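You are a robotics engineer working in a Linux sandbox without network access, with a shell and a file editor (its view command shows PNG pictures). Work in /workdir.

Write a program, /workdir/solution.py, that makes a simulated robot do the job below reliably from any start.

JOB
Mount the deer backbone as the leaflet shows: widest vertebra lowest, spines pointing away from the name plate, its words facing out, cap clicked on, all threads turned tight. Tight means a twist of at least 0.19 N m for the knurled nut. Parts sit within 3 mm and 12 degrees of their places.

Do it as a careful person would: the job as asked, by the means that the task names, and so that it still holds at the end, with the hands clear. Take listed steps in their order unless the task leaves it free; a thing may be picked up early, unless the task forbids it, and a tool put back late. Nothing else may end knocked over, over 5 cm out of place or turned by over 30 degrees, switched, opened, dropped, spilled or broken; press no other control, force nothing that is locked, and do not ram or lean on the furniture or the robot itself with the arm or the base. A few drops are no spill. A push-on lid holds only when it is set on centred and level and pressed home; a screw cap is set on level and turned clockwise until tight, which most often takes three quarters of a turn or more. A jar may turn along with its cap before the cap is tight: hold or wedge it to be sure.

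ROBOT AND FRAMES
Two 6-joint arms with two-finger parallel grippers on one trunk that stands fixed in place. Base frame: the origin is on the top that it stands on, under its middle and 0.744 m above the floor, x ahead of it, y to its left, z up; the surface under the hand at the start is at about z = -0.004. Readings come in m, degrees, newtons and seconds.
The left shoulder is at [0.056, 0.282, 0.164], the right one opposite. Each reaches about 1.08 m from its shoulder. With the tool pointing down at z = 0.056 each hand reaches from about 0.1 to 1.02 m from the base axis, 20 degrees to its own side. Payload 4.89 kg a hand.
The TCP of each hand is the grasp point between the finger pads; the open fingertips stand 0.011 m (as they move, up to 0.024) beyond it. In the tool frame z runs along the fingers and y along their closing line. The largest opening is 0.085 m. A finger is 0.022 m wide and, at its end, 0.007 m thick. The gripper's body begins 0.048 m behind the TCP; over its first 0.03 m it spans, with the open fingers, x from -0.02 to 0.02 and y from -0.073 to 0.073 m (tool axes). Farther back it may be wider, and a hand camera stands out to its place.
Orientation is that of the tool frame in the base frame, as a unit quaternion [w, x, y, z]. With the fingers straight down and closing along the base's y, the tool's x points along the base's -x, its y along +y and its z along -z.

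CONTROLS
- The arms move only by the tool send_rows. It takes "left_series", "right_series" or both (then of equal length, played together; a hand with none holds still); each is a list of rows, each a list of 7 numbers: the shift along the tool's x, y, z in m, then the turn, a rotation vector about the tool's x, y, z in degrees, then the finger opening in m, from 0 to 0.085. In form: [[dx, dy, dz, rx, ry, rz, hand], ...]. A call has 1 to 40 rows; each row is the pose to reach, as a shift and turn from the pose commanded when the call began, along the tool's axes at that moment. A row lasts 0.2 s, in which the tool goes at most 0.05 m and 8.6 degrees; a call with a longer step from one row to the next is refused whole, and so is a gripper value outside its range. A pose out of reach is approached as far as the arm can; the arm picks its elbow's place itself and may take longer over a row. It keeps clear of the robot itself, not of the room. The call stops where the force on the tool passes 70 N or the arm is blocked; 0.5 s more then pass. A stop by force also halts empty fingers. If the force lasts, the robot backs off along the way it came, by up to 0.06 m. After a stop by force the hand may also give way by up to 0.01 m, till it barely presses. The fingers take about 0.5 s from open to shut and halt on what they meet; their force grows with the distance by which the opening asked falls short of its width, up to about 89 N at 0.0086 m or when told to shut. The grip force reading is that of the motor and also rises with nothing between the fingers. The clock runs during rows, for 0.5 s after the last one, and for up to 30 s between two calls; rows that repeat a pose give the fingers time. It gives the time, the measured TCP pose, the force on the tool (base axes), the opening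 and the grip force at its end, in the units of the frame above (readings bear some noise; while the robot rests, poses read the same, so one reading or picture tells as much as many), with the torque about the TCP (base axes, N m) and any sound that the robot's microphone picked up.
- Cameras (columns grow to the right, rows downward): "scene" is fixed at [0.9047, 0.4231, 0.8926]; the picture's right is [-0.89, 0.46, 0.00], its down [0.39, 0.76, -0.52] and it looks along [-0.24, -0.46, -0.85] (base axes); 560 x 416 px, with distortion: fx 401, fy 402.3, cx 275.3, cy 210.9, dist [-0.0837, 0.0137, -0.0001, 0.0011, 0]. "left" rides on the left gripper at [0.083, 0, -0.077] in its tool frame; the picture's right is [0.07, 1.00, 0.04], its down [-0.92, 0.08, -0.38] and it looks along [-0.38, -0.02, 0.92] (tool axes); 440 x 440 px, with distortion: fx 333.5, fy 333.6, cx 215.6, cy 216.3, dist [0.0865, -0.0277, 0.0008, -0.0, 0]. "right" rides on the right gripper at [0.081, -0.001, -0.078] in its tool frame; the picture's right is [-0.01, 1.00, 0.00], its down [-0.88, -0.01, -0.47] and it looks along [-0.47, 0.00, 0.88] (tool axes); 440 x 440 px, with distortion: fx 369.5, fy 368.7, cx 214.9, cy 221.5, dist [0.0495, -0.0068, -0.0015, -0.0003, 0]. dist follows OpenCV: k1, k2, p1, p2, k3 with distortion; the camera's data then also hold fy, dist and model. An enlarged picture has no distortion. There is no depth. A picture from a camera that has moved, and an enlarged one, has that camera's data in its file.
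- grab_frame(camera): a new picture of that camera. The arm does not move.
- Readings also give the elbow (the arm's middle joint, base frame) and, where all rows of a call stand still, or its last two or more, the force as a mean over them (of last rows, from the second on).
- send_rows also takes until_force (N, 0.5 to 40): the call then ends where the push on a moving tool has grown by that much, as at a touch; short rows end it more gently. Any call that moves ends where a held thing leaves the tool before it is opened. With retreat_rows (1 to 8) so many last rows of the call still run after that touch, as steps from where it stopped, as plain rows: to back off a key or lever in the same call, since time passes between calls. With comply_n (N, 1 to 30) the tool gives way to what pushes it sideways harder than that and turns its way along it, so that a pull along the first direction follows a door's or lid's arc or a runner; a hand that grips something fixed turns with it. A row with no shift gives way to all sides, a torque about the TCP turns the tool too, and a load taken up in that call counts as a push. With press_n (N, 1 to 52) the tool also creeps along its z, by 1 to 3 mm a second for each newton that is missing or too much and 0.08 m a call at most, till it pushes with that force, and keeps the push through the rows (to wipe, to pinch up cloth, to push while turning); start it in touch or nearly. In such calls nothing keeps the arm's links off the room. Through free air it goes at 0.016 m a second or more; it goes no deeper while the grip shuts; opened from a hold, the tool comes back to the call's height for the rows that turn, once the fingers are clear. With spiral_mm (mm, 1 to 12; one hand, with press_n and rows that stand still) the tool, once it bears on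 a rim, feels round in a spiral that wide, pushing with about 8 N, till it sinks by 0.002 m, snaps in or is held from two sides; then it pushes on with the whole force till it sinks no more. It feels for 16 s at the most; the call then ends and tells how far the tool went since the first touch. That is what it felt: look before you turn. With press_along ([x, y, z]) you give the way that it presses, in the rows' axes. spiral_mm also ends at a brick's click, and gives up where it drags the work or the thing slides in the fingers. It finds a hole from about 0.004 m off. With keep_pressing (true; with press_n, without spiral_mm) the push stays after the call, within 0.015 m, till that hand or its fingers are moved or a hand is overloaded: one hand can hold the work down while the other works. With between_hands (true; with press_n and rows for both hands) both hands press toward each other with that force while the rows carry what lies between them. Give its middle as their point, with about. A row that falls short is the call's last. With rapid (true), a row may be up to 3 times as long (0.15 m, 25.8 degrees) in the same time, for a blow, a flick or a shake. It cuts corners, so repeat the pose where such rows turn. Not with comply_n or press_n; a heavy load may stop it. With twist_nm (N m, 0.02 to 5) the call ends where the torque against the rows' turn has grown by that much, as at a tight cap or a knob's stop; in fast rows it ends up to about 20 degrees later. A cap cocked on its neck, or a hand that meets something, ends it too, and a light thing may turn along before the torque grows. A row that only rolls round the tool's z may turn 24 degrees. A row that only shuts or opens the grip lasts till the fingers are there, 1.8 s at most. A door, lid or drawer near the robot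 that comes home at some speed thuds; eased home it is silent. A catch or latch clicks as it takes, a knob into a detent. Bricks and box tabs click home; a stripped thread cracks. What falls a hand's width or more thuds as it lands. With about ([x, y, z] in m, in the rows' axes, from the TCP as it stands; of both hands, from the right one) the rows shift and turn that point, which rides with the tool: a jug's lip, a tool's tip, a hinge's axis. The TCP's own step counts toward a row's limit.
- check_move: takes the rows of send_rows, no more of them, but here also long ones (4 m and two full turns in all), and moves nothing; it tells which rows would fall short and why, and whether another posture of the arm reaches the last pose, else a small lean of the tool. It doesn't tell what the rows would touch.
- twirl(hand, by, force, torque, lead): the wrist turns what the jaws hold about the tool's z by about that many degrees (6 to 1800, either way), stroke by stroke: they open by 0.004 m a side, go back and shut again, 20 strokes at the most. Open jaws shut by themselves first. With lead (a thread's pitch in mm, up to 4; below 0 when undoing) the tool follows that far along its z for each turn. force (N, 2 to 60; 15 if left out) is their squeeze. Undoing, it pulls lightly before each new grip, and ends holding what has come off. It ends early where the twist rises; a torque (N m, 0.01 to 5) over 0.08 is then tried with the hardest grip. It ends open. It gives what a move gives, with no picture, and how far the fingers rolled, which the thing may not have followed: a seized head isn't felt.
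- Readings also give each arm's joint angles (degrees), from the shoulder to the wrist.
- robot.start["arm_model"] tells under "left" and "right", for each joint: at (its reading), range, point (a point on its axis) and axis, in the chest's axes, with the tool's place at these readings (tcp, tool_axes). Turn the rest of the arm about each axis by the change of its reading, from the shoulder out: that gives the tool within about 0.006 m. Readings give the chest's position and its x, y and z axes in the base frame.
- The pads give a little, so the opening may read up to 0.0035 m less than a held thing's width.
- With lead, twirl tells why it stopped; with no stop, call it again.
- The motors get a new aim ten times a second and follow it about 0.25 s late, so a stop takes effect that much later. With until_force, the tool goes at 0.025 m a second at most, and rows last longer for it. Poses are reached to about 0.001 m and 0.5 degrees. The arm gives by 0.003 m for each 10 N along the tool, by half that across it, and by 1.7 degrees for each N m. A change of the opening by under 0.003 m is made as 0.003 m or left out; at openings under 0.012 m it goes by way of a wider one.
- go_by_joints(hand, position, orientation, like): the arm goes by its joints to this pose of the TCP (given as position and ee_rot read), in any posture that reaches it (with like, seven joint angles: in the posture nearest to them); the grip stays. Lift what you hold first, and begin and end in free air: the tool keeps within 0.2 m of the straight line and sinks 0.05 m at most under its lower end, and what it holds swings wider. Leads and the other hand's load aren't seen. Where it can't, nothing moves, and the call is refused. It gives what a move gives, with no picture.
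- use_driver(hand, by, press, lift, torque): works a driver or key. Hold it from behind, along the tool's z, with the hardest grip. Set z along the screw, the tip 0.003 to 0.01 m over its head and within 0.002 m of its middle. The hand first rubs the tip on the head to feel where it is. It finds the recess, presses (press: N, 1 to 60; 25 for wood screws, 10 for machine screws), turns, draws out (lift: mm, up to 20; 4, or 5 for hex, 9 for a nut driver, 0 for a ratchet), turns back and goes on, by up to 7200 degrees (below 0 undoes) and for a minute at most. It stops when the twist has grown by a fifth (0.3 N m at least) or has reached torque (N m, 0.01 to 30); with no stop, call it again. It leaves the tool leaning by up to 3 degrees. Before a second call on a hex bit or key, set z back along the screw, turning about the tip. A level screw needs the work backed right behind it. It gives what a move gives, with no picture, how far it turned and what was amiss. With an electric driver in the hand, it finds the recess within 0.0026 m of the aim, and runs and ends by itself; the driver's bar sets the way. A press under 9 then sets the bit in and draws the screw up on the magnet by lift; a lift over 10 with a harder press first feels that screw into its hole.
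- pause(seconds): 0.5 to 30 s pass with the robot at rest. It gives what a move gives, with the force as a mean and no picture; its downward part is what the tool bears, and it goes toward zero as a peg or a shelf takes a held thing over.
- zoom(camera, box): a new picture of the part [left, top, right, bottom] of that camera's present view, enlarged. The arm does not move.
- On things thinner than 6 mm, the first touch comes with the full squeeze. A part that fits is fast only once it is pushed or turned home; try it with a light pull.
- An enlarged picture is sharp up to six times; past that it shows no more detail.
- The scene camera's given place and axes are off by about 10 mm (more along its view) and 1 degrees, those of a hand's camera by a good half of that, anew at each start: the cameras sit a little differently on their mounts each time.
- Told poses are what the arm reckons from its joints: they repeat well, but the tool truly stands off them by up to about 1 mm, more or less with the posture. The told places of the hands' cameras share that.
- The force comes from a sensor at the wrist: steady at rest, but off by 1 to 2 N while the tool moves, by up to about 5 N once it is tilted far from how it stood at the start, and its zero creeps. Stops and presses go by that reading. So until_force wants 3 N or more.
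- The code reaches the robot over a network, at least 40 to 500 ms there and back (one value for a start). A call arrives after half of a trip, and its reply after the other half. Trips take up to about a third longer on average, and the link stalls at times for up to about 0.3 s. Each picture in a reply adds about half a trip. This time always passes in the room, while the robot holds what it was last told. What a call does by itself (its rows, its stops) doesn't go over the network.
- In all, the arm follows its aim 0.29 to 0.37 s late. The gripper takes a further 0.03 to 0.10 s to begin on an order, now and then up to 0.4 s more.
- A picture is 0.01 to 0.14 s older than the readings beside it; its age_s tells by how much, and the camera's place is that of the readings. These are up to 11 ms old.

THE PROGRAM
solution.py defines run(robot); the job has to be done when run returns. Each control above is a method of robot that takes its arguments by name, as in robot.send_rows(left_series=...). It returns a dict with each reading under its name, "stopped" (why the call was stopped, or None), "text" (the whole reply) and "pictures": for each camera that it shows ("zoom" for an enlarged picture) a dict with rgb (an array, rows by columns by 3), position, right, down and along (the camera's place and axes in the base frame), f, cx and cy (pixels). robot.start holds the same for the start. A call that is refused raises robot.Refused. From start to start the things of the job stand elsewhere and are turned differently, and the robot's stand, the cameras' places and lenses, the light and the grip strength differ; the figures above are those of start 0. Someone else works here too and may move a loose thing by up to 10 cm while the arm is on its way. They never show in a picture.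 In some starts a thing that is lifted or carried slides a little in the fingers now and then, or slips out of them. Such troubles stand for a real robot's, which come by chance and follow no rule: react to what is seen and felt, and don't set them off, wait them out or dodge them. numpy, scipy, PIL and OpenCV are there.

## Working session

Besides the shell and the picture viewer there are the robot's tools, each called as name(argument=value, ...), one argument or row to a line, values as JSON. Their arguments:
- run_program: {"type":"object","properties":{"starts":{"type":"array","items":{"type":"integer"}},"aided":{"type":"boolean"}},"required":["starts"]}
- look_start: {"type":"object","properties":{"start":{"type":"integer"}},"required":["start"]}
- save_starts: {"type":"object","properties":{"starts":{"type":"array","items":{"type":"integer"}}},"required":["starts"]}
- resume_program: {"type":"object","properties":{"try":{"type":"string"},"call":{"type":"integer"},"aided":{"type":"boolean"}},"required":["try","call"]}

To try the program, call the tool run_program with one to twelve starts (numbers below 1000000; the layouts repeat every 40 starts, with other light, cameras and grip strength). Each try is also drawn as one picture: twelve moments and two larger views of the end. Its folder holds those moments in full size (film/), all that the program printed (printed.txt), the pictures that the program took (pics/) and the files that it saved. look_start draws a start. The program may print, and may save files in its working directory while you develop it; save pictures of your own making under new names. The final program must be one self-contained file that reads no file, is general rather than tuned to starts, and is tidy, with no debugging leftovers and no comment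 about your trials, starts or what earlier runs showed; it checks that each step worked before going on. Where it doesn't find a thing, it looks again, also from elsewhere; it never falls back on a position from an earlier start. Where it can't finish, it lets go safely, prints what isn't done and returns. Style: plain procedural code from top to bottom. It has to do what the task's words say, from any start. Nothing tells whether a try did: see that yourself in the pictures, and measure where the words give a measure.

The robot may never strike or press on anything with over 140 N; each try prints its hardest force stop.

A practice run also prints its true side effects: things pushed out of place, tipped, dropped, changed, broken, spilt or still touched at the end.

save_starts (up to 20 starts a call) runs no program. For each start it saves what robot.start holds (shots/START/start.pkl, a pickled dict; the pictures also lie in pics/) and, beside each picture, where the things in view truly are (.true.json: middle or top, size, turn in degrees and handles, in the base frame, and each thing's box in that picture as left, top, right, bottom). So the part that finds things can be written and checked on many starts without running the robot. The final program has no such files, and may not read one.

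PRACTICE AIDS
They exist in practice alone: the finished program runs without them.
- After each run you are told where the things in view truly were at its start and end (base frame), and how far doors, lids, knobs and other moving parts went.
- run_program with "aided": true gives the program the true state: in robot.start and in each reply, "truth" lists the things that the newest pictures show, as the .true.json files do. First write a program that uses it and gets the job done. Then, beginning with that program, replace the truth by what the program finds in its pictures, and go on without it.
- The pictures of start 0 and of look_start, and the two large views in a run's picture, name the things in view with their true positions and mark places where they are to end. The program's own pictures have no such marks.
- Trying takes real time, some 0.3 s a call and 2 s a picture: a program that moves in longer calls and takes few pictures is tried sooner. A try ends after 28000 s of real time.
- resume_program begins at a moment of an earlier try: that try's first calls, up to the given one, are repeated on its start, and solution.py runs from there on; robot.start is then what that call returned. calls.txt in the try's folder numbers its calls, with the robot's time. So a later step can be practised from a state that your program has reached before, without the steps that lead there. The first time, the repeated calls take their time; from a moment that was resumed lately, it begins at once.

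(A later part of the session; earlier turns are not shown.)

```bash
cd /workdir && cat src/j_work.py
```

```text
# ---------------------------------------------------------------- picking up and setting down

SQUEEZE = 5 * MM


def is_holding(hand):
    return opening(hand) > state['gap'][hand] + 1.5 * MM


def view_radius(part):
    return max(size(part)) / 2 + 0.02


def look_closely(hand, part, azimuth):
    """Find the part anew from above, after a miss from elsewhere. Find the board's edge too, if it lies near."""
    point, radius = centre(part), view_radius(part) + 0.005
    state['gap'][hand] = WIDE_OPEN
    if part['kind'] == 'plate' and lean(part['pose'][:3, 2]) < 45:
        front = heading(-part['pose'][:3, 1]) + np.array([0, -15, 15, -30, 30, -45, 45, -55, 55])
        options = [(0.25, (30,), front[:3]), (0.25, (30, 22), front[:7]), (0.42, (30, 22), front[:7]), (0.42, (35,), front)]
    else:
        slants = (30, 20) if part['kind'] == 'nut' and is_upside_down(part, part['pose']) else (0, 15, 30)
        options = [(0.23, slants[:1], (azimuth,)), (0.23, slants), (0.42,), (0.2, (40, 52))]
    first = count_near('misses', point) % len(options)
    views = (look(hand, point, radius, *option, most_hidden=share)
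             for share in (0.15, 0.35, 1.0) for option in options[first:] + options[:first])
    view = next(filter(None, views), None)
    if view is None:
        raise Trouble(f"the hand cannot get over the {part['name']}")
    if beyond('board', point) > -0.02:
        refit_board([take(hand)])
    score, pose = best_fit(part, [part['pose']], view, 0.008, 1)
    lose(part)
    found = [(score + 0.08 * is_upside_down(part, pose), part, pose)] + recognise([part['kind']], view, project(view, point))
    note(found, faint=count_near('faint', point) > 0)
    if part['pose'] is None:
        state['misses'].append(point)
        raise Trouble(f"the {part['name']} is not where it was")
    part['seen_by'].append(hand)
    return view


def measure_hold(hand, part, guess):
    """The part's pose in the tool's frame, from a picture of it between the fingers; None if it isn't seen there."""
    radius = max(size(part)[0 if part['kind'] == 'plate' else 1:]) / 2 + 0.013
    view = take(hand, centre(part, tool(hand) @ guess), radius)
    view['told'] = inverse(view['tool']) @ view['told']
    pose, support = fit(part, guess, [view], (3 * MM, 1 * MM, 2 * MM, 6, 8, 6), 0.007)
    pose, support = fit(part, pose, [view], (3 * MM, 1 * MM, 2 * MM, 6, 8, 6))
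    if support[0] < 0.3:
        return None
    if part['name'] in STACK and np.degrees(np.linalg.norm(pose[:3, 2] - guess[:3, 2])) < 2:
        level = shift(*(centre(part, pose) - centre(part, guess))) @ guess
        pose, support = fit(part, level, [view], (2 * MM, 1 * MM, 1 * MM, 0, 0, 6))
    return pose


def pick_up(hand, part, grasp, top_view):
    """Take the part and lift it. Gives its pose in the tool's frame."""
    state['gap'][hand] = grasp['gap']
    travel_to(hand, above(part['pose'] @ grasp['pose'], 0.06))
    pose, support = either_way_up(part, [top_view, take(hand, centre(part), view_radius(part))])
    if support[1] < 0.4:
        lose(part)
        raise Trouble(f"the {part['name']} is not where it was")
    if apart(pose, part['pose'])[1] > 90:
        put(part, pose)
        raise Trouble(f"the {part['name']} lies the other way up")
    part['pose'], goal = pose, pose @ grasp['pose']
    if clearance(hand, goal, grasp['gap'], obstacles(part['name'])) < 0.3 * MM or floor_room(part, pose, grasp, MM) < 0.1 * MM:
        raise Trouble(f"there is no room for the fingers round the {part['name']}")
    pinpoint(hand, above(goal, 0.035))
    slide(hand, above(goal, 5 * MM), 0.004, until_force=4)['stopped'] or slide(hand, goal, 0.0015, until_force=4)
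    if apart(tool(hand), goal)[0] > 3 * MM:
        raise Trouble(f"the fingers met something on their way to the {part['name']}")
    if is_flat_plate(part, pose):
        set_gap(hand, grasp['width'] + 5 * MM)
        lower(hand, goal)
    expected = inverse(tool(hand)) @ pose
    held = measure_hold(hand, part, expected)
    if held is None or np.linalg.norm(centre(part, held) - centre(part, expected)) > 4 * MM:
        raise Trouble(f"the {part['name']} has moved")
    set_gap(hand, grasp['width'] - SQUEEZE)
    if not is_holding(hand) or opening(hand) > grasp['width'] + 3 * MM:
        raise Trouble(f"the fingers did not close on the {part['name']} properly")
    x, _, z = centre(part, held)
    held = shift(*([x, centre(part, inverse(grasp['pose']))[1], z] - centre(part, expected))) @ expected
    points = cloud_of(part, held)[:, :3]
    state['load'][hand] = np.array([points.min(0), points.max(0)])
    lose(part)
    if slide(hand, above(goal, 0.06), 0.015)['stopped'] or not is_holding(hand):
        raise Trouble(f"the {part['name']} did not come along")
    return held


def let_go(hand, gap, rise):
    set_gap(hand, gap)
    state['load'][hand] = None
    slide(hand, above(state['aim'][hand], rise), 0.02)


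def lower(hand, goal):
    """Go down to the goal and a little past it, or till the load touches."""
    if not slide(hand, shift(z=5 * MM) @ goal, 0.004, until_force=4)['stopped']:
        slide(hand, shift(z=-12 * MM) @ goal, 0.6 * MM, until_force=3)


def set_down(hand, part, grasp, held, rest):
    travel_to(hand, shift(z=0.04) @ rest @ inverse(held))
    seen = measure_hold(hand, part, held)
    lower(hand, rest @ inverse(held if seen is None else seen))
    put(part, rest)
    let_go(hand, grasp['gap'], 0.06)


def set_aside(hand, part, grasp):
    """Put down a part that could not be mounted: in a free place if one can be reached, else right below the hand."""
    try:
        search('stand')
        cloud, places = obstacles(), free_rests(part, tool(hand)[:3, 3], ATTITUDES[part['kind']][0])
        goals = [shift(z=0.05) @ rest @ grasp['pose'] for rests in places for rest in rests
                 if strain(hand, picking_poses(rest, grasp), grasp['gap'], cloud) < 3]
        travel(hand, sorted(goals, key=lambda goal: effort(hand, goal)))
    finally:
        lose(part, tool(hand) @ inverse(grasp['pose']))
        if is_holding(hand):
            lower(hand, shift(z=state['board_z'] + 0.025 - tool(hand)[2, 3]) @ state['aim'][hand])
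        let_go(hand, grasp['gap'], 0.06)


# ---------------------------------------------------------------- mounting

def measure_stand(hand, point, radius, others=()):
    """Fit the stand to pictures of its slate and of the place that matters now, which has the last word."""
    stand, others = things['stand'], riders(things['stand']['pose']) + list(others)
    pose = upright([*stand['pose'][:2, 3], state['stand_z'][hand]], heading(stand['pose'][:3, 0]))
    views = [take(hand, point, radius), take(hand, pose[:3, 3] + 0.02 * EZ, 0.1)]
    pose, support = fit(stand, pose, views, (5 * MM, 5 * MM, 0.4 * MM, 0, 0, 4), 0.01, others)
    if support.max() < 0.25:
        lose(stand)
        raise Trouble('the stand is not where it was')
    pose, support = fit(stand, pose, views[:1], (1 * MM, 1 * MM, 0.3 * MM, 0, 0, 0.3), 0.0, others)
    put(stand, pose)


def measure_nut(hand, others=()):
    """Place the stand by the nut on its rod. Gives how far the nut is above its seat."""
    nut, stand, below = things['nut'], things['stand'], (things[STACK[-2]], things[STACK[-2]]['pose'])
    view = take(hand, rod_tip() - 0.012 * EZ, 0.032)
    pose, support = fit(nut, nut['pose'], [view], (2 * MM, 2 * MM, 2 * MM, 0, 0, 0), 0.008, [(stand, stand['pose']), below, *others])
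    if support[0] < 0.22:
        lose(stand)
        raise Trouble('the stand is not where it was')
    offset = pose[:3, 3] - nut['pose'][:3, 3]
    put(stand, shift(*offset[:2]) @ stand['pose'])
    return offset[2]


def line_up(hand, part, held, spin):
    """Measure the part in the hand and its goal. Gives the tool's pose at the entry, and the part's in the tool."""
    travel_to(hand, spying(part, things['stand']['pose'] @ entry(part) @ turn(EZ, spin) @ inverse(held)))
    held, rise = measure_hold(hand, part, held), 0.0
    if held is None:
        raise Trouble(f"the {part['name']} does not sit right between the fingers")
    in_hand = [(part, tool(hand) @ held)]
    if part['kind'] == 'cap':
        rise = measure_nut(hand, in_hand)
    elif part['kind'] == 'plate':
        measure_stand(hand, (things['stand']['pose'] @ entry(part))[:3, 3], 0.05, in_hand)
    else:
        measure_stand(hand, rod_tip() - 0.015 * EZ, 0.025, in_hand)
    return shift(z=rise) @ things['stand']['pose'] @ entry(part) @ turn(EZ, spin) @ inverse(held), held


def feel_down(hand, goal, way, enough, step, push, radius):
    """Go this way down from the goal. Where the load catches too soon, back off and try again a little to the side.

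    Tells whether it got deep enough.
    """
    for x, y, _ in [(0, 0, 0), *ring(radius, 0, 7)[[0, 3, 6, 2, 5, 1, 4]]]:
        if x or y:
            slide(hand, shift(x, y, tool(hand)[2, 3] - goal[2, 3] + 2.5 * MM) @ goal)
        slide(hand, shift(x, y, -way) @ goal, step, until_force=push)
        if goal[2, 3] - tool(hand)[2, 3] > enough:
            return True
    return False


def thread(hand, part, grasp, held, goal, radius):
    """Take the part down from its entry and open the fingers. Tells whether it is off the hand."""
    kind, way = part['kind'], way_down(part, inverse(held))
    slide(hand, shift(z=0.012) @ goal, 0.015)
    pinpoint(hand, shift(z=2.5 * MM) @ goal, 0.3 * MM)
    if feel_down(hand, goal, 6 * MM, 4 * MM, 0.8 * MM, {'plate': 10, 'nut': 6, 'cap': 6}.get(kind, 3.5), radius):
        if kind in ('bone', 'disc'):
            feel_down(hand, goal, way, PAST_SHOULDER, 2.5 * MM, 6, 0.8 * MM)
        else:
            slide(hand, shift(z=-way - 2 * MM * (kind != 'nut')) @ goal, way / 9, until_force=6)
    if not is_holding(hand):
        return True
    seen = held if kind == 'cap' else measure_hold(hand, part, held)
    if seen is None or apart(held, seen)[1] > 12:
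        return False
    depth = (goal @ held - tool(hand) @ seen)[2, 3]
    if depth < (0.02 if kind == 'bone' else 0.6 * way):
        return False
    set_gap(hand, grasp['gap'])
    if kind == 'bone' and depth < PAST_SHOULDER:
        hanging = measure_hold(hand, part, seen)
        if hanging is not None and apart(hanging, seen)[0] < 5 * MM:
            set_gap(hand, grasp['width'] - SQUEEZE)
            return not is_holding(hand)
    return True


def insert(hand, part, grasp, held, spin):
    """Put the part on the rod or into the slot, feeling for the opening if it doesn't go in at once."""
    for radius in (1.0, 1.3, 2.0, 1.0):
        goal, held = line_up(hand, part, held, spin)
        try:
            if thread(hand, part, grasp, held, goal, radius * MM):
                state['load'][hand], state['gap'][hand] = None, grasp['gap']
                return
        finally:
            slide(hand, shift(z=goal[2, 3] + 0.02 - tool(hand)[2, 3]) @ state['aim'][hand], 0.004 if is_holding(hand) else 0.02)
    raise Trouble(f"the {part['name']} would not go on")


def is_seated(hand, part):
    """Whether the part is seen in its place, within its play: from where the hand is or else from some side."""
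    stand = things['stand']
    pose = stand['pose'] @ seat(part) @ shift(z=NUT_THREAD * (part['kind'] == 'nut'))
    others = [(stand, stand['pose'])] + [rider for rider in riders(stand['pose']) if rider[0] is not part]
    point, radius, front = centre(part, pose), view_radius(part), heading(-pose[:3, 1])
    sides = (look(hand, point, radius, 0.25, (50, 35), front + side + np.arange(-45, 46, 15)) for side in (0, 120, 240))
    for view in filter(None, itertools.chain([take(hand, point, radius)], sides)):
        for yaw in (0, 4, -4, 8, -8):
            found, support = fit(part, pose @ turn(EZ, yaw), [view], (0.7 * MM, 0.7 * MM, 3 * MM, 1, 1, 4), 0.004, others)
            if support[0] > 0.42 and apart(found, pose)[0] < 3 * MM:
                return True
    return False


def clear_way(part, plan):
    """Move the leaflet out of the plan's way. If that fails, the part's next plans have to do with it where it stands."""
    part['movable'].clear()
    refuge = leaflet_refuge(plan, part['most_legs'])
    if refuge is not None:
        move_leaflet(refuge)
        part['movable'].append('leaflet')


def try_mounting(part):
    """One try at a part. It may only get as far as a better place on the board."""
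    search('stand')
    search(part['name'])
    plan = make_plan(part)
    hand = plan['hand'] if plan else min(state['stand_z'], key=lambda hand: -SIDE[hand] * centre(part)[1])
    if plan and hinders(things['leaflet']['pose'], hand, plan['poses']):
        return clear_way(part, plan)
    if hand not in state['stand_z']:
        calibrate(hand)
    view = look_closely(hand, part, heading(plan['poses'][0][:3, 0]) if plan else 0)
    plan = make_plan(part)
    if plan is None:
        raise Trouble(f"no hand can take the {part['name']} where it lies")
    hand, grasp = plan['hand'], plan['grasp']
    if hand not in part['seen_by'] or hinders(things['leaflet']['pose'], hand, plan['poses']):
        return
    try:
        held = pick_up(hand, part, grasp, view)
        if 'rest' in plan:
            return set_down(hand, part, grasp, held, plan['rest'])
        insert(hand, part, grasp, held, plan['spin'])
    except Trouble:
        part['failed'].append((hand, grasp['pose']))
        if state['load'][hand] is not None and is_holding(hand):
            set_aside(hand, part, grasp)
        else:
            if state['load'][hand] is not None:
                lose(part, tool(hand) @ inverse(grasp['pose']))
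            let_go(hand, grasp['gap'], 0.06)
        raise
    if not is_seated(hand, part):
        lose(part, things['stand']['pose'] @ seat(part))
        raise Trouble(f"the {part['name']} is not seen in its place")
    part['mounted'], part['pose'] = True, things['stand']['pose'] @ seat(part)


def persist(step, record, key, tries):
    """Repeat a step till it has noted under this key that it worked. Tells whether it did."""
    for _ in range(tries):
        try:
            step()
        except Trouble as trouble:
            print('Trouble:', trouble)
        if record.get(key):
            return True
    return False


# ---------------------------------------------------------------- tightening the nut and clicking the cap on

# For each try at the nut: the twist to reach, in N m (0.19 is asked for), and the push as a share of the grip.
TIGHTENINGS = ((0.27, 0.33), (0.25, 0.5), (0.23, 0.22), (0.21, 0.33), (0.2, 0.15))
STROKE = 2 * (ROLL_LIMIT - 7)
STAND_OFF = shift(z=-0.05)


def over_rod(hand, z, roll):
    return rolled_pose(hand, np.r_[rod_tip()[:2], z], -EZ, roll)


def nearest_hands():
    return sorted(state['stand_z'], key=lambda hand: np.linalg.norm(tool(hand)[:3, 3] - rod_tip()))


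def hover_over_rod(hands, height, roll):
    """Bring the first of these hands that can work there over the rod, and measure the stand. Gives that hand."""
    for hand in hands:
        state['gap'][hand] = WIDE_OPEN
        if not hinders(things['leaflet']['pose'], hand, [over_rod(hand, rod_tip()[2], 0)]) and travel(
                hand, [over_rod(hand, rod_tip()[2] + height, roll)]):
            measure_stand(hand, rod_tip() - 0.015 * EZ, 0.025)
            return hand
    raise Trouble('no hand can get over the rod')


def steadying_poses(hand):
    """Where this hand's shut fingers can bear on a corner of the slate while the other turns the nut; the roomiest first."""
    other, cloud, options = OTHER[hand], obstacles('stand'), []
    sweep = np.vstack([arm_cloud(other, over_rod(other, rod_tip()[2] + height, roll))
                       for height in (0, 0.05) for roll in range(-160, 161, 40)])
    corners = carry(things['stand']['pose'], state['scale'] * rectangle(0.115, 0.076, SLATE_TOP))
    for corner, azimuth, tilt in itertools.product(corners, range(0, 360, 15), (-28, -36, 45, 55)):
        pose = hand_down(corner, azimuth, tilt) @ shift(0.011 * np.sign(tilt), 0, -fingertip(0))
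        poses = pose, pose @ STAND_OFF
        room = min(clearance(hand, each, 0.0, cloud) for each in poses)
        if room > 7 * MM and (leeway := min(cloud_distance(arm_cloud(hand, each), sweep) for each in poses)) > 0.025:
            options.append((3 * min(room, 0.014) + min(leeway, 0.05), pose))
    return [pose for _, pose in sorted(options, key=lambda option: -option[0])]


def steady_stand(hand, poses):
    """Hold the stand down in the first of these poses that the hand can get to. Gives that pose; None if there is none."""
    set_gap(hand, 0.0)
    for pose in poses[:8]:
        if withdraw(hand, [pose @ STAND_OFF], PACES[:1]):
            lower(hand, pose)
            if apart(tool(hand), pose)[0] < 5 * MM:
                play(hand, [state['aim'][hand]] * 8, press_n=18, press_along=(-pose[2, :3]).tolist(), keep_pressing=True)
                state['aim'][hand] = shift(z=-5 * MM) @ tool(hand)  # the arm gives so much under the push
                return pose
            slide(hand, pose @ STAND_OFF, 0.01)
    return None


def twist(hand):
    return state['read'][hand + '_ft_torque'][2]


def has_clicked():
    return 'click' in state['heard'] or 'snap' in state['heard']


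def bear_down(hand, newtons, free_force, way):
    """Press down till the hand pushes so hard, has sunk this way or hears a click."""
    floor, clicked = tool(hand)[2, 3] - way, has_clicked()
    for _ in range(60):
        missing = newtons - (force(hand)[2] - free_force)
        if missing < 1 or tool(hand)[2, 3] < floor or has_clicked() != clicked:
            break
        aim = shift(z=-np.clip(GIVE * missing, 0.8 * MM, 2 * MM)) @ state['aim'][hand]
        if slide(hand, aim)['stopped']:
            break
        state['aim'][hand] = aim


def nut_level():
    """The height of the TCP while the fingers hold the nut on its seat."""
    nut = things['nut']
    return things['stand']['pose'][2, 3] + seat(nut)[2, 3] + 6 * MM + fingertip(size(nut)[0])


def reach_nut(hand, pose, height):
    pinpoint(hand, shift(z=height) @ pose)
    if slide(hand, pose, 0.004, until_force=4)['stopped']:
        raise Trouble('the fingers met something on their way to the nut')


def spin_nut(hand, start, width):
    """Turn the nut down, stroke by stroke from this pose, till it meets the stack."""
    for _ in range(20):
        pinpoint(hand, start)
        free_twist = twist(hand)
        set_gap(hand, width - SQUEEZE)
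        if not is_holding(hand):
            raise Trouble('the nut is not between the fingers')
        if roll_by(hand, STROKE, twist_nm=0.07)['stopped']:
            roll_by(hand, 6)
        seated = twist(hand) - free_twist > 0.055
        set_gap(hand, width + 9 * MM)
        roll_by(hand, wrist_roll(hand, start) - wrist_roll(hand, tool(hand)))
        if seated:
            break


def is_reached(twists, wanted):
    """Single readings scatter: two have to reach the twist wanted, or four come near it."""
    return sorted(twists)[-2] >= wanted or sorted(twists)[-4] >= (wanted + 0.2) / 2


def turn_nut(hand, wanted, share):
    """Spin the nut down, then turn it on while bearing on it. Tells whether it took the twist wanted.

    The push helps to keep the stand put. The pads have to carry it besides the twist, so it is a share of what the grip gives.
    """
    width, z = size(things['nut'])[0], nut_level()
    start, state['gap'][hand] = over_rod(hand, z, -STROKE / 2), width + 9 * MM
    try:
        reach_nut(hand, start, 0.025)
        spin_nut(hand, start, width)
        free_force, free_twist = force(hand)[2], twist(hand)
        set_gap(hand, 0.0)
        level = state['aim'][hand][2, 3]
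        bear_down(hand, share * min(state['read'][hand + '_grip_force'], 55), free_force, 1.5 * MM)
        twists = [0.0] * 4
        while len(twists) < 20 and not is_reached(twists, wanted) and tool(hand)[2, 3] > z - 4 * MM:
            roll_by(hand, 6 if twists[-1] < wanted else 2)
            twists.append(twist(hand) - free_twist)
        roll_by(hand, -1)
        slide(hand, shift(z=level - state['aim'][hand][2, 3]) @ state['aim'][hand], 0.003)
    finally:
        let_go(hand, width + 0.02, 0.045)
    return is_reached(twists, wanted)


def tighten_nut(wanted, share):
    """One hand turns the nut tight. The other, if there is room for it, keeps the stand from turning along."""
    search('stand')
    options = {hand: steadying_poses(OTHER[hand]) for hand in state['stand_z']}
    hand = hover_over_rod(sorted(options, key=lambda hand: -len(options[hand])), 0.045, -STROKE / 2)
    hold = steady_stand(OTHER[hand], options[hand])
    try:
        measure_stand(hand, rod_tip() - 0.015 * EZ, 0.025)
        reached = turn_nut(hand, wanted, share * (hold is None))
    finally:
        if hold is not None:
            slide(OTHER[hand], shift(z=8 * MM) @ hold, 0.003)
            slide(OTHER[hand], hold @ STAND_OFF, 0.01)
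    things['nut']['tight'] = reached and abs(measure_nut(hand)) < 2.5 * MM
    state['heard'] = ''
    lose(things['stand'])


def click_cap():
    """Press the cap home with the palm, the open fingers on either side of the top vertebra.

    The microphone may miss the click, but no push fit withstands the whole push.
    """
    cap = things['cap']
    search('stand')
    hand = hover_over_rod(nearest_hands(), 0.06, 0)
    measure_nut(hand, [(cap, cap['pose'])])
    z, cloud = cap['pose'][2, 3] + size(cap)[2] - PALM, obstacles('cap', 'nut', 'stand')
    goal = max((over_rod(hand, z, roll) for roll in range(-120, 121, 15)), key=lambda pose: clearance(hand, pose, WIDE_OPEN, cloud))
    pinpoint(hand, shift(z=0.085) @ goal)
    free_force = force(hand)[2]
    try:
        if slide(hand, shift(z=8 * MM) @ goal, 0.005, until_force=4)['stopped']:
            raise Trouble('the hand met something on its way to the cap')
        slide(hand, shift(z=-12 * MM) @ goal, 1.5 * MM, until_force=4)
        bear_down(hand, 55, free_force, 8 * MM)
        bear_down(hand, 15, free_force, 2 * MM)
        pressed = has_clicked() or force(hand)[2] - free_force > 52
    finally:
        slide(hand, shift(z=0.1) @ goal, 0.008)
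    cap['clicked'] = pressed and is_seated(hand, cap)


# ---------------------------------------------------------------- the plate's slot, which may face something tall

def slot_strain(plate):
    """How awkward it is, at the least, to set the plate into the slot; infinite where no hand can."""
    cloud = obstacles(plate['name'], *plate['movable'])
    return min(grasp['cost'] + strain(hand, mounting_poses(plate, grasp['pose'], 0), grasp['gap'], cloud)
               for grasp in grasps(plate) if grasp['final'] and grasp['cost'] < 4 for hand in HANDS)


def better_stand(plate):
    """By which offset and how many degrees to move the stand so that a hand can get at its slot."""
    stand, start = things['stand'], things['stand']['pose']
    cloud, brink = obstacles('stand', *PARTS[:-1]), max(-0.05, beyond('board', start[:3, 3]))
    for offset in (np.zeros(3), *ring(0.04, 0, 8)):
        options = []
        for swing in range(-180, 181, 30):
            path = [shift(*share * offset) @ start @ turn(EZ, share * swing) for share in np.linspace(0, 1, 13)]
            rooms = [cloud_distance(cloud_of(stand, pose), cloud) for pose in path]
            if beyond('board', path[-1][:3, 3]) <= brink and min(rooms) > min(8 * MM, rooms[0] - MM):
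                put(stand, path[-1])
                direct = (mounting_plan(plate, plate['pose'], {}) or {'cost': np.inf})['cost']
                options.append((min(direct, slot_strain(plate) + 8) + abs(swing) / 200, swing))
                put(stand, start)
        if options and min(options)[0] < np.inf:
            return offset, min(options)[1]
    raise Trouble('no hand can get at the slot')


def move_stand(offset, swing):
    """Lift the stand a little by its tight nut, shift and turn it, and set it down again."""
    stand, nut, cap = things['stand'], things['nut'], things['cap']
    hand, lift = hover_over_rod(nearest_hands(), 0.06, swing / 2), shift(z=0.01)
    measure_nut(hand, [(cap, cap['pose'])])
    start, state['gap'][hand] = over_rod(hand, nut_level(), swing / 2), size(nut)[0] + 9 * MM
    held, end = inverse(start) @ stand['pose'], shift(*offset) @ start @ turn(EZ, -swing)
    try:
        reach_nut(hand, start, 0.045)
        set_gap(hand, 0.0)
        way = [state['aim'][hand], lift @ start, lift @ end, end]
        play(hand, [pose for a, b in itertools.pairwise(way) for pose in between(hand, a, b, 0.002, 6)])
    finally:
        pose = tool(hand) @ held
        let_go(hand, size(nut)[0] + 0.02, 0.06)
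        lose(stand, upright([*pose[:2, 3], state['board_z']], heading(pose[:3, 0])))


def try_plate(plate):
    """One try at the name plate. It may only get as far as turning the stand."""
    search('stand')
    search(plate['name'])
    if slot_strain(plate) < np.inf:
        try_mounting(plate)
    else:
        move_stand(*better_stand(plate))


# ---------------------------------------------------------------- the job

def mount(part):
    """Try at a part in several rounds, looking for it anew after each. Tells whether it is on.

    In the first round, the leaflet is moved no farther than one grip serves.
    """
    for most_legs in (1, MOST_LEGS, MOST_LEGS, MOST_LEGS):
        part.update(movable=['leaflet'], most_legs=most_legs)
        if persist(functools.partial(try_plate if part['kind'] == 'plate' else try_mounting, part), part, 'mounted', 5):
            return True
        if part['pose'] is not None:
            state['misses'].append(centre(part))
            lose(part)
    return False


def put_leaflet_back():
    """Slide the leaflet home or, if there is no way, a part of the way."""
    leaflet = things['leaflet']
    measure_leaflet()
    if apart(leaflet['pose'], leaflet['home'])[0] > 0.02:
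        stops = [leaflet['home'], leaflet['home'] @ shift(y=-0.012)] + leaflet_path(leaflet['home'])[-2:0:-1]
        move_leaflet(next((stop for stop in stops if leaflet_route(stop, MOST_LEGS + 2)), leaflet['home']))
    leaflet['back'] = apart(leaflet['pose'], leaflet['home'])[0] <= 0.02


def run(robot):
    wake_up(robot)
    nut, cap, leaflet = things['nut'], things['cap'], things['leaflet']
    if persist(survey, state, 'surveyed', 1):
        for part in map(things.get, PARTS):
            if not mount(part):
                break
            if part is nut and not any(persist(functools.partial(tighten_nut, *way), nut, 'tight', 1) for way in TIGHTENINGS):
                break
            if part is cap:
                persist(click_cap, cap, 'clicked', 3)
        persist(put_leaflet_back, leaflet, 'back', 5)
    persist(stand_back, state, 'clear', 2)
    undone = [f'the {name} is not mounted' for name in PARTS if not things[name]['mounted']]
    undone += [words for done, words in ((nut.get('tight'), 'the nut is not tight'), (cap.get('clicked'), 'the cap has not clicked'),
                                         (leaflet.get('back'), 'the leaflet was not seen back in its place')) if not done]
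    print('Not done: ' + '; '.join(undone) if undone else 'The backbone is mounted.')
```

```bash
cd /workdir && cat src/h_plan.py src/g_survey.py
```

```text
# ---------------------------------------------------------------- choosing a hand and a grasp

# How each kind is set down: the right way, and halfway there from upside down. From halfway, the plate sinks on its back.
ATTITUDES = {kind: [turn(EX, tip) for tip in tips]
             for kind, tips in {'bone': (0, 90), 'disc': (0, 0), 'nut': (0, 90), 'cap': (90, 90), 'plate': (0, -9)}.items()}


def grasp_families(part):
    """For each: where the pads touch, the width there, azimuths, tilts, final tilts, and how far the tips go past in mm."""
    (width, depth, height), mid, all_round = size(part), shift(*middle(part)), range(0, 360, 15)
    return {
        'bone': [(mid, depth, (0, 180), (0, 25, -25, 45, -45, 180), (0,), (height / 2 / MM - 3, 6)),
                 (shift(z=height - 2.5 * MM), 0.027 * state['scale'], (60, 90, 120, 240, 270, 300), (0, 20, -20, 40, -40), (), (4, 1)),
                 (mid @ shift(y=depth / 2 - 4 * MM), 4.4 * MM, (90, 270), (56, -124, 62, -118, 48, -132, 90, -90), (), (3,)),
                 (shift(z=height / 2) @ turn(EX, -90), height, (0, 180), (60, -60), (), (2,))],
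        'disc': [(mid, width, all_round, (0, 20, -20), (0,), (6, 3.5, 1.2))],
        'nut': [(shift(z=0.63 * height), width, all_round, (0, 18, -18, 36, -36, 50, 56, 90), (0,), (5.5, 3.5, 2)),
                (shift(z=0.45 * height), width, all_round, (-124, -128, 180), (), (3.5, 2))],
        'cap': [(shift(z=0.45 * height), width, all_round[::2], (-90, -70, -55, -110, 90, 70, 110, 57, 130, 145),
                 (-90, -70, -55), (5.5, 3.5, 2)),
                (mid @ turn(EX, -90), height, (0, 180), (0, -30, -45, 50), (), (5.5, 3.5, 2)),
                (mid @ turn(EX, -90), height, all_round, (0,), (), (3.5,))],
        'plate': [(shift(z=0.75 * height), width, (-90, 90), (-25, -32, -18, -40, 0, 15, -10, 25, 55),
                   (-25, -32, -18, -40, 55), (7, 1)),
                  (shift(z=0.52 * height), width, (-90, 90), (55, -32, 90), (55,), (-7, 1))],
    }[part['kind']]


def grasps(part):
    """The ways to hold a part, cheapest first. Each gives the tool's pose in the part's frame.

    A grasp is 'final' if the part can be mounted in it; the others only serve to set it down in a better way.
    """
    if 'grasps' not in part:
        kind, options = part['kind'], []
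        for number, (touch, span, azimuths, tilts, finals, bites) in enumerate(grasp_families(part)):
            for azimuth, tilt, bite, aside, slack in itertools.product(azimuths, tilts, bites, (0, 4, -4, 7, -7), (13, 7)):
                pose = touch @ hand_down((0, 0, 0), azimuth, tilt) @ shift(aside * MM, 0, bite * MM - fingertip(span))
                cost = (0.3 * tilts.index(tilt) + 0.8 * bites.index(bite) + 0.25 * abs(aside)
                        + 3 * (kind == 'bone' and abs(aside) > 5) + (slack < 10) + 2 * number + 4 * (bite < 0))
                options.append({'pose': pose, 'width': span, 'gap': span + slack * MM, 'cost': cost,
                                'final': tilt in finals and (kind != 'plate' or azimuth * tilt > 0)})
        part['grasps'] = sorted(options, key=lambda grasp: grasp['cost'])
    return part['grasps']


def floor_room(part, pose, grasp, margin=2.5 * MM):
    """How far the fingertips stay above the board or the table while they close on the part at this pose."""
    points = cloud_of(part, pose)[:, :3]
    error = (points[:, 2] - ground(points, -MM)).min()
    tips = [line([-0.011, y, fingertip(gap)], [0.011, y, fingertip(gap)], 0.004)
            for gap in (grasp['gap'], grasp['width']) for side in (-1, 1) for y in side * (gap / 2 + np.array([0, 0.0075]))]
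    tips = carry(pose @ grasp['pose'], np.vstack(tips))
    return (tips[:, 2] - ground(tips, margin)).min() - (error if -7.5 * MM < error < 3.5 * MM else 0)


def above(pose, height):
    """A tool pose raised between its own fingers: upward, but not along the line on which they close."""
    return shift(*height * unit(EZ - pose[2, 1] * pose[:3, 1])) @ pose


def strain(hand, poses, gap, cloud):
    """How awkward these poses are for the arm; infinite where one is not possible. The leaflet could be moved."""
    room = min(clearance(hand, pose, gap, cloud) for pose in poses)
    roll = abs(wrist_roll(hand, poses[0]))
    if room < 1.5 * MM or roll > ROLL_LIMIT - 9:
        return np.inf
    if not any(waiting_places(OTHER[hand], poses, cloud_of(things['leaflet'], things['leaflet']['pose']), 0.045)):
        return np.inf
    reach = np.linalg.norm(poses[0][:2, 3] - state['shoulder'][hand][:2])
    return (max(0, 5 - room / MM) / 2 + (roll / 160) ** 2 / 2 + 6 * max(0, reach - 0.65) + 0.3 * (hand not in state['stand_z'])
            + 3 * hinders(things['leaflet']['pose'], hand, poses))


def hinders(leaflet_pose, hand, poses):
    cloud = cloud_of(things['leaflet'], leaflet_pose)
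    return any(-1 < clearance(hand, pose, 0.06, cloud) < 1.5 * MM for pose in poses)


def entry(part):
    """Where a part first meets the rod or the slot, in the stand's frame."""
    return shift(*state['scale'] * np.array([0, SLOT_Y, SLOT_TOP] if part['kind'] == 'plate' else [0, 0, ROD_TOP]))


def way_down(part, grasp_pose):
    """How far the hand can take a part down from its entry: to its seat, or till the rod nears the palm."""
    way = entry(part)[2, 3] - seat(part)[2, 3]
    if part['name'] not in STACK:
        return way
    overhang = max(0, fingertip(size(part)[1]) - grasp_pose[2, 3] + 1.5 * MM)
    return min(way - overhang - (NUT_THREAD + MM) * (part['kind'] == 'nut'), 0.043 + grasp_pose[2, 3])


def spying(part, pose):
    """From the tool's pose at the entry, a pose from which its camera sees both the part and its goal."""
    aside = {'plate': 0.0, 'cap': 0.0}.get(part['kind'], -0.028) * pose[:3, 0] * [1, 1, 0]
    aside -= {'bone': 0.018, 'plate': 0.005}.get(part['kind'], 0) * things['stand']['pose'][:3, 1]
    return shift(*(aside + (0.022 if part['kind'] == 'plate' else 0.014) * EZ)) @ pose


def mounting_poses(part, grasp_pose, spin):
    pose = things['stand']['pose'] @ entry(part) @ turn(EZ, spin) @ grasp_pose
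    return [shift(z=-way_down(part, grasp_pose)) @ pose, spying(part, pose)]


def picking_poses(pose, grasp):
    return [pose @ grasp['pose'], above(pose @ grasp['pose'], 0.06)]


def suits(part, pose, grasp):
    """Whether the hand is above the part and off the ground. For a flat plate, the fingertips have to reach the ground."""
    hand = pose @ grasp['pose']
    least, most = (0.2 * MM, 2 * MM) if is_flat_plate(part, pose) else (1.4 * MM, 1)
    return lean(-hand[:3, 2]) <= 65 and abs(hand[2, 1]) <= 0.4 and least < floor_room(part, pose, grasp) < most


def picking_cost(hand, part, pose, grasp, cloud):
    if not suits(part, pose, grasp):
        return np.inf
    failures = sum(hand == earlier and apart(tried, grasp['pose'])[1] < 20 for earlier, tried in part['failed'])
    cloud = np.vstack([cloud, cloud_of(part, pose)])
    change = part['seen_by'][-1:] == [OTHER[hand]]
    return grasp['cost'] + 1.5 * failures + 0.5 * change + strain(hand, picking_poses(pose, grasp), grasp['gap'], cloud)


def mounting_plan(part, pose, endings):
    """The best way to take the part from this pose straight to the stand; None if there is none."""
    cloud, best = obstacles(part['name'], *part['movable']), None
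    at_stand = obstacles(*PARTS, *part['movable'], 'stand') if part['name'] in STACK else cloud
    for (number, grasp), hand in itertools.product(enumerate(grasps(part)), HANDS):
        limit = best['cost'] if best else 30
        cost = picking_cost(hand, part, pose, grasp, cloud) if grasp['final'] and grasp['cost'] < limit else np.inf
        if cost >= limit:
            continue
        if (number, hand) not in endings:
            endings[number, hand] = min((strain(hand, mounting_poses(part, grasp['pose'], spin), grasp['gap'], at_stand), spin)
                                        for spin in range(0, 360 if part['kind'] in ROUND else 1, 20))
        ending, spin = endings[number, hand]
        if cost + ending < limit:
            best = {'cost': cost + ending, 'hand': hand, 'grasp': grasp, 'spin': spin,
                    'poses': picking_poses(pose, grasp) + mounting_poses(part, grasp['pose'], spin)}
    return best


def free_rests(part, near, attitude):
    """Poses in which the part could rest on the board in this attitude, in the roomiest places near a point."""
    board, cloud = things['board'], obstacles(part['name'])
    places = carry(board['pose'], [[x, y, 0] for x in np.arange(-0.32, 0.33, 0.04) for y in (-0.08, -0.04, 0, 0.04, 0.08)])
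    room = (cdist(places[:, :2], cloud[:, :2]) - cloud[:, 3] - 0.3 * np.minimum(cloud[:, 2], 0.25)).min(1)
    order = np.argsort(0.15 * np.linalg.norm(places - near, axis=1) - np.minimum(room, 0.1))
    rest = attitude @ shift(*-middle(part))
    rest, chosen = shift(z=-cloud_of(part, rest)[:, 2].min()) @ rest, []
    for place in places[order][room[order] > 0.025]:
        if len(chosen) < 6 and all(np.linalg.norm(place - centre(part, rests[0])) > 0.1 for rests in chosen):
            rests = [upright(place, yaw) @ rest for yaw in range(0, 360, 30)]
            if rests := [pose for pose in rests if cloud_distance(cloud_of(part, pose), cloud) > 0.012]:
                chosen.append(rests)
    return chosen


def spun(part, rest, grasp):
    """A round part's rest, turned about its own axis so that the hand is on top if it lies on its side."""
    return rest @ turn(EZ, 90 - heading(-grasp['pose'][:3, 2])) if part['kind'] in ROUND else rest


def picks(part, pose, rest, cloud, count):
    """The first few ways to take the part at this pose that also serve to bring it to this rest: cost, hand and grasp."""
    found = ((picking_cost(hand, part, pose, grasp, cloud), hand, grasp) for grasp in grasps(part)
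             if suits(part, pose, grasp) and suits(part, spun(part, rest, grasp), grasp) for hand in HANDS)
    return sorted(itertools.islice((pick for pick in found if pick[0] < 30), count), key=lambda pick: pick[0])


def moving_plan(part, attitude, onward_cost):
    """A way to set the part down in this attitude where it can be taken better; None if there is none."""
    cloud, places = obstacles(part['name'], *part['movable']), free_rests(part, centre(part), attitude)
    ways = picks(part, part['pose'], places[0][0], cloud, 40) if places else []
    for rests in places if ways else []:
        best = None
        for rest in rests:
            onward = onward_cost(rest)
            for cost, hand, grasp in ways:
                limit, goal = best['cost'] if best else 60, spun(part, rest, grasp)
                cost += 4 + onward
                cost += picking_cost(hand, part, goal, grasp, cloud) - grasp['cost'] if cost < limit else 0
                if cost < limit:
                    best = {'cost': cost, 'hand': hand, 'grasp': grasp, 'rest': goal,
                            'poses': picking_poses(part['pose'], grasp) + picking_poses(goal, grasp)}
        if best:
            return best
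    return None


def make_plan(part):
    """The best way to deal with the part; None if there is none.

    A part that lies upside down is righted in two steps. It may first have to be turned to face another way.
    """
    pose, endings, (right, halfway) = part['pose'], {}, ATTITUDES[part['kind']]

    def mounting_cost(rest):
        return (mounting_plan(part, rest, endings) or {'cost': np.inf})['cost']

    def tipping_cost(attitude, rest):
        ways = picks(part, rest, shift(z=0.2) @ attitude, obstacles(part['name'], *part['movable']), 4)
        return ways[0][0] if ways else np.inf

    if is_upside_down(part, pose):
        attitude, plans = halfway, [moving_plan(part, halfway, functools.partial(tipping_cost, right))]
    else:
        attitude, plans = right, [mounting_plan(part, pose, endings)]
        if not plans[0] or plans[0]['cost'] > 12:
            plans.append(moving_plan(part, right, mounting_cost))
    if not any(plans) and abs(lean(pose[:3, 2]) - lean(attitude[:3, 2])) > 20:
        return moving_plan(part, frame(pose[:3, :3]), functools.partial(tipping_cost, attitude))
    return min(filter(None, plans), key=lambda plan: plan['cost'], default=None)


# ---------------------------------------------------------------- getting to know the place

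STACK = [name for number in range(1, 7) for name in (f'vertebra {number}', f'cork disc {number}')][:-1] + ['nut']
PARTS = STACK + ['cap', 'name plate']


def wake_up(robot):
    start = robot.start
    state.clear()
    state.update(robot=robot, read={key: value for key, value in start.items() if key.startswith(HANDS)},
                 board_z=0.005, scale=1.0, load=dict.fromkeys(HANDS), lens={}, mount={}, correction={}, stand_z={},
                 heard='', misses=[], faint=[])
    state['shoulder'] = {hand: np.add(start['chest position'], start['arm_model'][hand]['point'][0]) for hand in HANDS}
    state['aim'] = {hand: tool(hand) for hand in HANDS}
    state['gap'] = dict.fromkeys(HANDS, WIDE_OPEN)
    for hand in HANDS:
        state['lens'][hand] = start['pictures'].get(hand) or call('grab_frame', camera=hand)['pictures'][hand]
        state['mount'][hand] = inverse(tool(hand)) @ told_camera(state['lens'][hand])
        state['correction'][hand] = np.eye(4)
    things.clear()
    for name in PARTS + ['stand', 'holder', 'board', 'leaflet']:
        add_thing(name)


def add_thing(name):
    word = name.split()[0]
    things[name] = {'name': name, 'kind': {'vertebra': 'bone', 'cork': 'disc', 'name': 'plate'}.get(word, word),
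                    'rank': len(things) // 2, 'pose': None, 'mounted': False, 'seen_by': [], 'failed': [], 'movable': ['leaflet']}
    return things[name]


def lose(thing, last=None):
    """Forget where a thing is, but for its last pose, which tells where to look first."""
    if last is not None or thing['pose'] is not None:
        thing['last'] = thing['pose'] if last is None else last
    for other in things.values():
        if other is thing or other['mounted'] and thing['kind'] == 'stand':
            other['pose'] = None


def note(found, faint=False):
    """Give the places of what was recognised to the things that fit, unless something else is known to be there."""
    news, found = False, [entry for entry in found if entry[0] > RECOGNISED[entry[1]['kind']] - 0.1 * faint]
    for _, model, pose in sorted(found, key=lambda entry: 0.15 * (entry[1]['kind'] in ROUND) - entry[0]):
        kind, point = model['kind'], centre(model, pose)
        there = {other['kind'] for other in placed('leaflet') if not other['mounted']
                 and cloud_distance(cloud_of(other, other['pose'])[:, [0, 1, 3, 3]], balls([point * [1, 1, 0]], 0)) < 0.009}
        fitting = [thing for thing in things.values() if thing['kind'] == kind and not thing['mounted']
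                   and (thing['rank'] == model['rank'] if kind == 'bone' else thing['pose'] is None)]
        if fitting and there <= {'stand', 'pedestal', {'plate': 'holder', 'holder': 'plate'}.get(kind)}:
            put(fitting[0], pose)
            news = True
            if kind == 'disc' and 'pedestal' not in there:
                add_thing(f'pedestal {len(things)}')['pose'] = upright(pose[:3, 3])
    return news


def put(thing, pose):
    """Note a thing's pose. The stand takes along what is on it; a round thing that leans is rolled till its x is level."""
    if thing['kind'] == 'stand':
        for part, place in riders(pose):
            part['pose'] = place
    elif thing['kind'] in ROUND and 1 < lean(pose[:3, 2]) < 179:
        level = unit(cross(EZ, pose[:3, 2]))
        pose = frame(np.column_stack([level, cross(pose[:3, 2], level), pose[:3, 2]]), pose[:3, 3])
    thing['pose'] = pose


def riders(stand_pose):
    """The mounted parts, with their poses."""
    return [(part, stand_pose @ seat(part)) for part in things.values() if part['mounted']]


def seat(part):
    """Where a part belongs, in the stand's frame."""
    if part['kind'] == 'plate':
        return shift(0, SLOT_Y * state['scale'], SLOT_FLOOR * state['scale'])
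    if part['kind'] == 'cap':
        return shift(z=(ROD_TOP - CAP_LOOSE) * state['scale'])
    return shift(z=COLLAR_TOP * state['scale'] + sum(size(things[name])[2] for name in STACK[:STACK.index(part['name'])]))


def rod_tip():
    return carry(things['stand']['pose'], [0, 0, ROD_TOP * state['scale']])


def joints(hand):
    return state['read'][hand + '_joint angles']


def unfold_wrist(hand):
    """An arm may start with its wrist folded back. Raise it, and turn it by its joints to the posture of arm_links."""
    rise = max(0, 0.4 - tool(hand)[2, 3])
    play(hand, [shift(z=z) @ state['aim'][hand] for z in np.linspace(0, rise, 8)])
    for swing, height in itertools.product((-joints(hand)[0], 0, 25), (0.4, 0.5, 0.3)):
        place = waiting_pose(hand, swing, height)
        try:
            call('go_by_joints', hand=hand, position=place[:3, 3].tolist(), like=[-swing, -15, 0, 70, 55, 90, 0],
                 orientation=np.roll(Rotation.from_matrix(place[:3, :3]).as_quat(), 1).tolist())
        except Trouble as trouble:
            print('Trying again:', trouble)
        state['aim'][hand] = tool(hand)
        if joints(hand)[5] > 0:
            return
    raise Trouble(f'the {hand} wrist stays folded back')


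def overview():
    """Find the board and the leaflet from high above, with the upper arms drawn back."""
    views = []
    for swerve in (15, -15, 45):
        for hand in sorted(HANDS, key=lambda hand: joints(hand)[5] < 0):
            if joints(hand)[5] < 0:
                unfold_wrist(hand)
            place = waiting_pose(hand, -joints(hand)[0], 0.4)[:3, 3] + 0.07 * EX
            slide(hand, hand_down(place, SIDE[hand] * (90 - swerve)))
            views.append(take(hand))
        things['board']['pose'] = find_board(views)
        if things['board']['pose'] is not None:
            things['leaflet']['pose'] = find_leaflet(views)
        if things['leaflet']['pose'] is not None:
            return views
    raise Trouble('the board and the leaflet were not both found')


def count_near(record, point):
    """How often, near this point, a close look missed what was expected ('misses') or a faint match had to do ('faint')."""
    return sum(np.linalg.norm(point - place) < 0.05 for place in state[record])


def scan(view, point, wanted):
    """Enlarge what strikes the eye in this view near the point, and note what it turns out to be. Gives all matches.

    Where a closer look has not borne out an earlier find, it takes a clearer match.
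    """
    stand, bearers = things['stand'], [{'plate': 'holder', 'disc': 'pedestal'}.get(thing['kind']) for thing in wanted]
    tried, matched, fruitless = [], [], 0
    while fruitless < 6 and any(thing['pose'] is None for thing in wanted):
        pixels = spots(view, unexplained(view, [thing['name'] for thing in placed() if thing['kind'] in bearers]))
        fresh = [spot for spot in on_level(view, pixels, state['board_z'] + 0.015)
                 if np.linalg.norm(spot - point) < 0.3 and all(np.linalg.norm(spot - other) > 0.012 for other in tried)]
        if not fresh:
            break
        kinds, radius, spot = ['bone', 'disc', 'nut', 'cap', 'plate', 'holder'], 0.075, fresh[0]
        if stand['pose'] is None:
            kinds, radius, spot = ['stand'], 0.11, max(fresh[:30], key=lambda spot: matches(
                stand, resting_poses(stand, view, project(view, spot)), view, 0.03, 2 * MM)[0][0])
        close, doubt = take(view['hand'], spot, radius), min(0.04 * count_near('misses', spot), 0.12)
        found = [(score - doubt, model, pose) for score, model, pose in recognise(kinds, close, project(close, spot))]
        fruitless += not note(found)
        tried.append(spot)
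        matched += found
    return matched


def lookouts(wanted):
    """Where to look for these things: point, distance, slants and azimuths of the camera.

    The name plate stands on its edge, so it is known only from the side of its words.
    """
    board, plate, holder = things['board']['pose'], things['name plate'], things['holder']
    thirds = sorted((carry(board, [x, 0, 0]) for x in (0, -0.28, 0.28)), key=lambda point: -point[1])
    lasts = [np.r_[thing['last'][:2, 3], state['board_z']] for thing in wanted if 'last' in thing]
    swerves = np.arange(-30, 31, 15)
    if wanted[-1] is plate and 'last' in plate:
        yield lasts[-1], 0.42, (28, 20), heading(-plate['last'][:3, 1]) + 1.5 * swerves
    for point in lasts + (thirds[1:2] if things['stand']['pose'] is None else []) + thirds:
        yield point, 0.48, (0, 15, 30), range(0, 360, 20)
    for side in (-90, 90):
        if plate['pose'] is None and holder['pose'] is not None:
            yield centre(holder), 0.42, (28, 20), heading(holder['pose'][:3, 0]) + side + 1.5 * swerves
    for point, azimuth in itertools.product(lasts + thirds, (180, 90, 270, 0)):
        yield point, 0.42, (28, 18), azimuth + swerves


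def search(*names):
    """Look for these things, from ever new places, till all are found; at last, the best faint match will do. Gives the views."""
    wanted, views, matched = [things[name] for name in names], [], []
    for point, *lookout in lookouts(wanted):
        if all(thing['pose'] is not None for thing in wanted):
            break
        for hand in sorted(HANDS, key=lambda hand: (state['load'][hand] is None, hand not in state['stand_z'])):
            if state['load'][hand] is None:
                state['gap'][hand] = WIDE_OPEN
            view = look(hand, point, None, *lookout, most_hidden=0.25) or look(hand, point, None, *lookout)
            if view:
                views.append(view)
                matched += scan(view, point, wanted)
                break
    for thing in [thing for thing in wanted if thing['pose'] is None]:
        note([match for match in matched if shape_of(match[1]) is shape_of(thing)], faint=True)
        if thing['pose'] is None:
            raise Trouble(f"the {thing['name']} was not found")
        state['faint'].append(centre(thing))
    return views


def calibrate(hand):
    """Look at the stand from all round. That tells where the hand's camera truly sits and, the first time, the scale."""
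    stand, first = things['stand'], not state['stand_z']
    tip, foot, before = rod_tip(), stand['pose'][:3, 3] + 0.02 * EZ, (state['correction'][hand], state['scale'])

    def adjust(views, reach):
        pose, support = fit(stand, stand['pose'], views, (0.01, 0.01, 0.01, 0, 0, 2), reach, riders(stand['pose']), [hand], 0.02 * first)
        put(stand, pose)
        return np.median(support)

    state['gap'][hand] = WIDE_OPEN
    wide, close, support = [], [], 0.0
    for roll, tilts in ((-125, (0, -18, 18)), (-35, (-20, 20, 0)), (55, (0, 18, -18)), (145, (20, -20, 0))):
        azimuth = heading(rolled_pose(hand, tip + 0.05 * EZ, -EZ, roll)[:3, 0])
        if travel(hand, [viewpoint(hand, eye_at(tip, 0.16, 21 - 0.6 * tilt, azimuth + swerve), azimuth + swerve, tilt)
                         for tilt in tilts for swerve in (0, -20, 20, -40, 40)], 0.015):
            wide += [take(hand), take(hand, foot, 0.09)]
            close.append(take(hand, tip - 0.015 * EZ, 0.03))
    if len(close) >= 3:
        adjust(wide, 0.02)
        adjust(wide, 0.004)
        for azimuth in (60, 180, 300):
            close += filter(None, [look(hand, foot, 0.1, 0.3, (35, 25), range(azimuth - 45, azimuth + 46, 15))])
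        adjust(wide + close, 0.006)
        support = adjust(wide + close, 0.0)
    if support < SEEN:
        state['correction'][hand], state['scale'] = before
        lose(stand)
        raise Trouble('the stand could not be measured')
    state['stand_z'][hand] = stand['pose'][2, 3]
    if first:
        state['board_z'] = things['board']['pose'][2, 3] = stand['pose'][2, 3]


def survey():
    """Find everything. The discs next to the stand are to be used first, while the stack is still low."""
    views = overview()
    for hand in HANDS * 2:
        try:
            views += search('stand')
            calibrate(hand)
            break
        except Trouble as trouble:
            print('Trying again:', trouble)
    else:
        raise Trouble('the stand could not be measured')
    refit_board([view for view in views if view['hand'] == hand])
    views = [view for view in views + search(*PARTS) if view['hand'] == hand]
    refit_board(views)
    pose = find_leaflet(views, things['leaflet']['pose'])
    pose = things['leaflet']['pose'] if pose is None else pose
    things['leaflet'].update(pose=pose, home=pose)
    discs = [thing for thing in placed() if thing['kind'] == 'disc']
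    for disc, pose in zip(discs, sorted((disc['pose'] for disc in discs), key=lambda pose: apart(pose, things['stand']['pose'])[0])):
        disc['pose'] = pose
    state['surveyed'] = True


def refit_board(views):
    """Measure the board anew, in views of a calibrated camera."""
    board, views = things['board'], [green_patch(view) for view in views]
    fits = {reach: fit(board, board['pose'], views, (reach, reach, 0, 0, 0, min(100 * reach, 2)), reach) for reach in (0.004, 0.015, 0.05)}
    pose, support = fits[max(fits, key=lambda reach: fits[reach][1].mean() - reach)]
    if support.max() > 0.4:
        board['pose'] = pose
```

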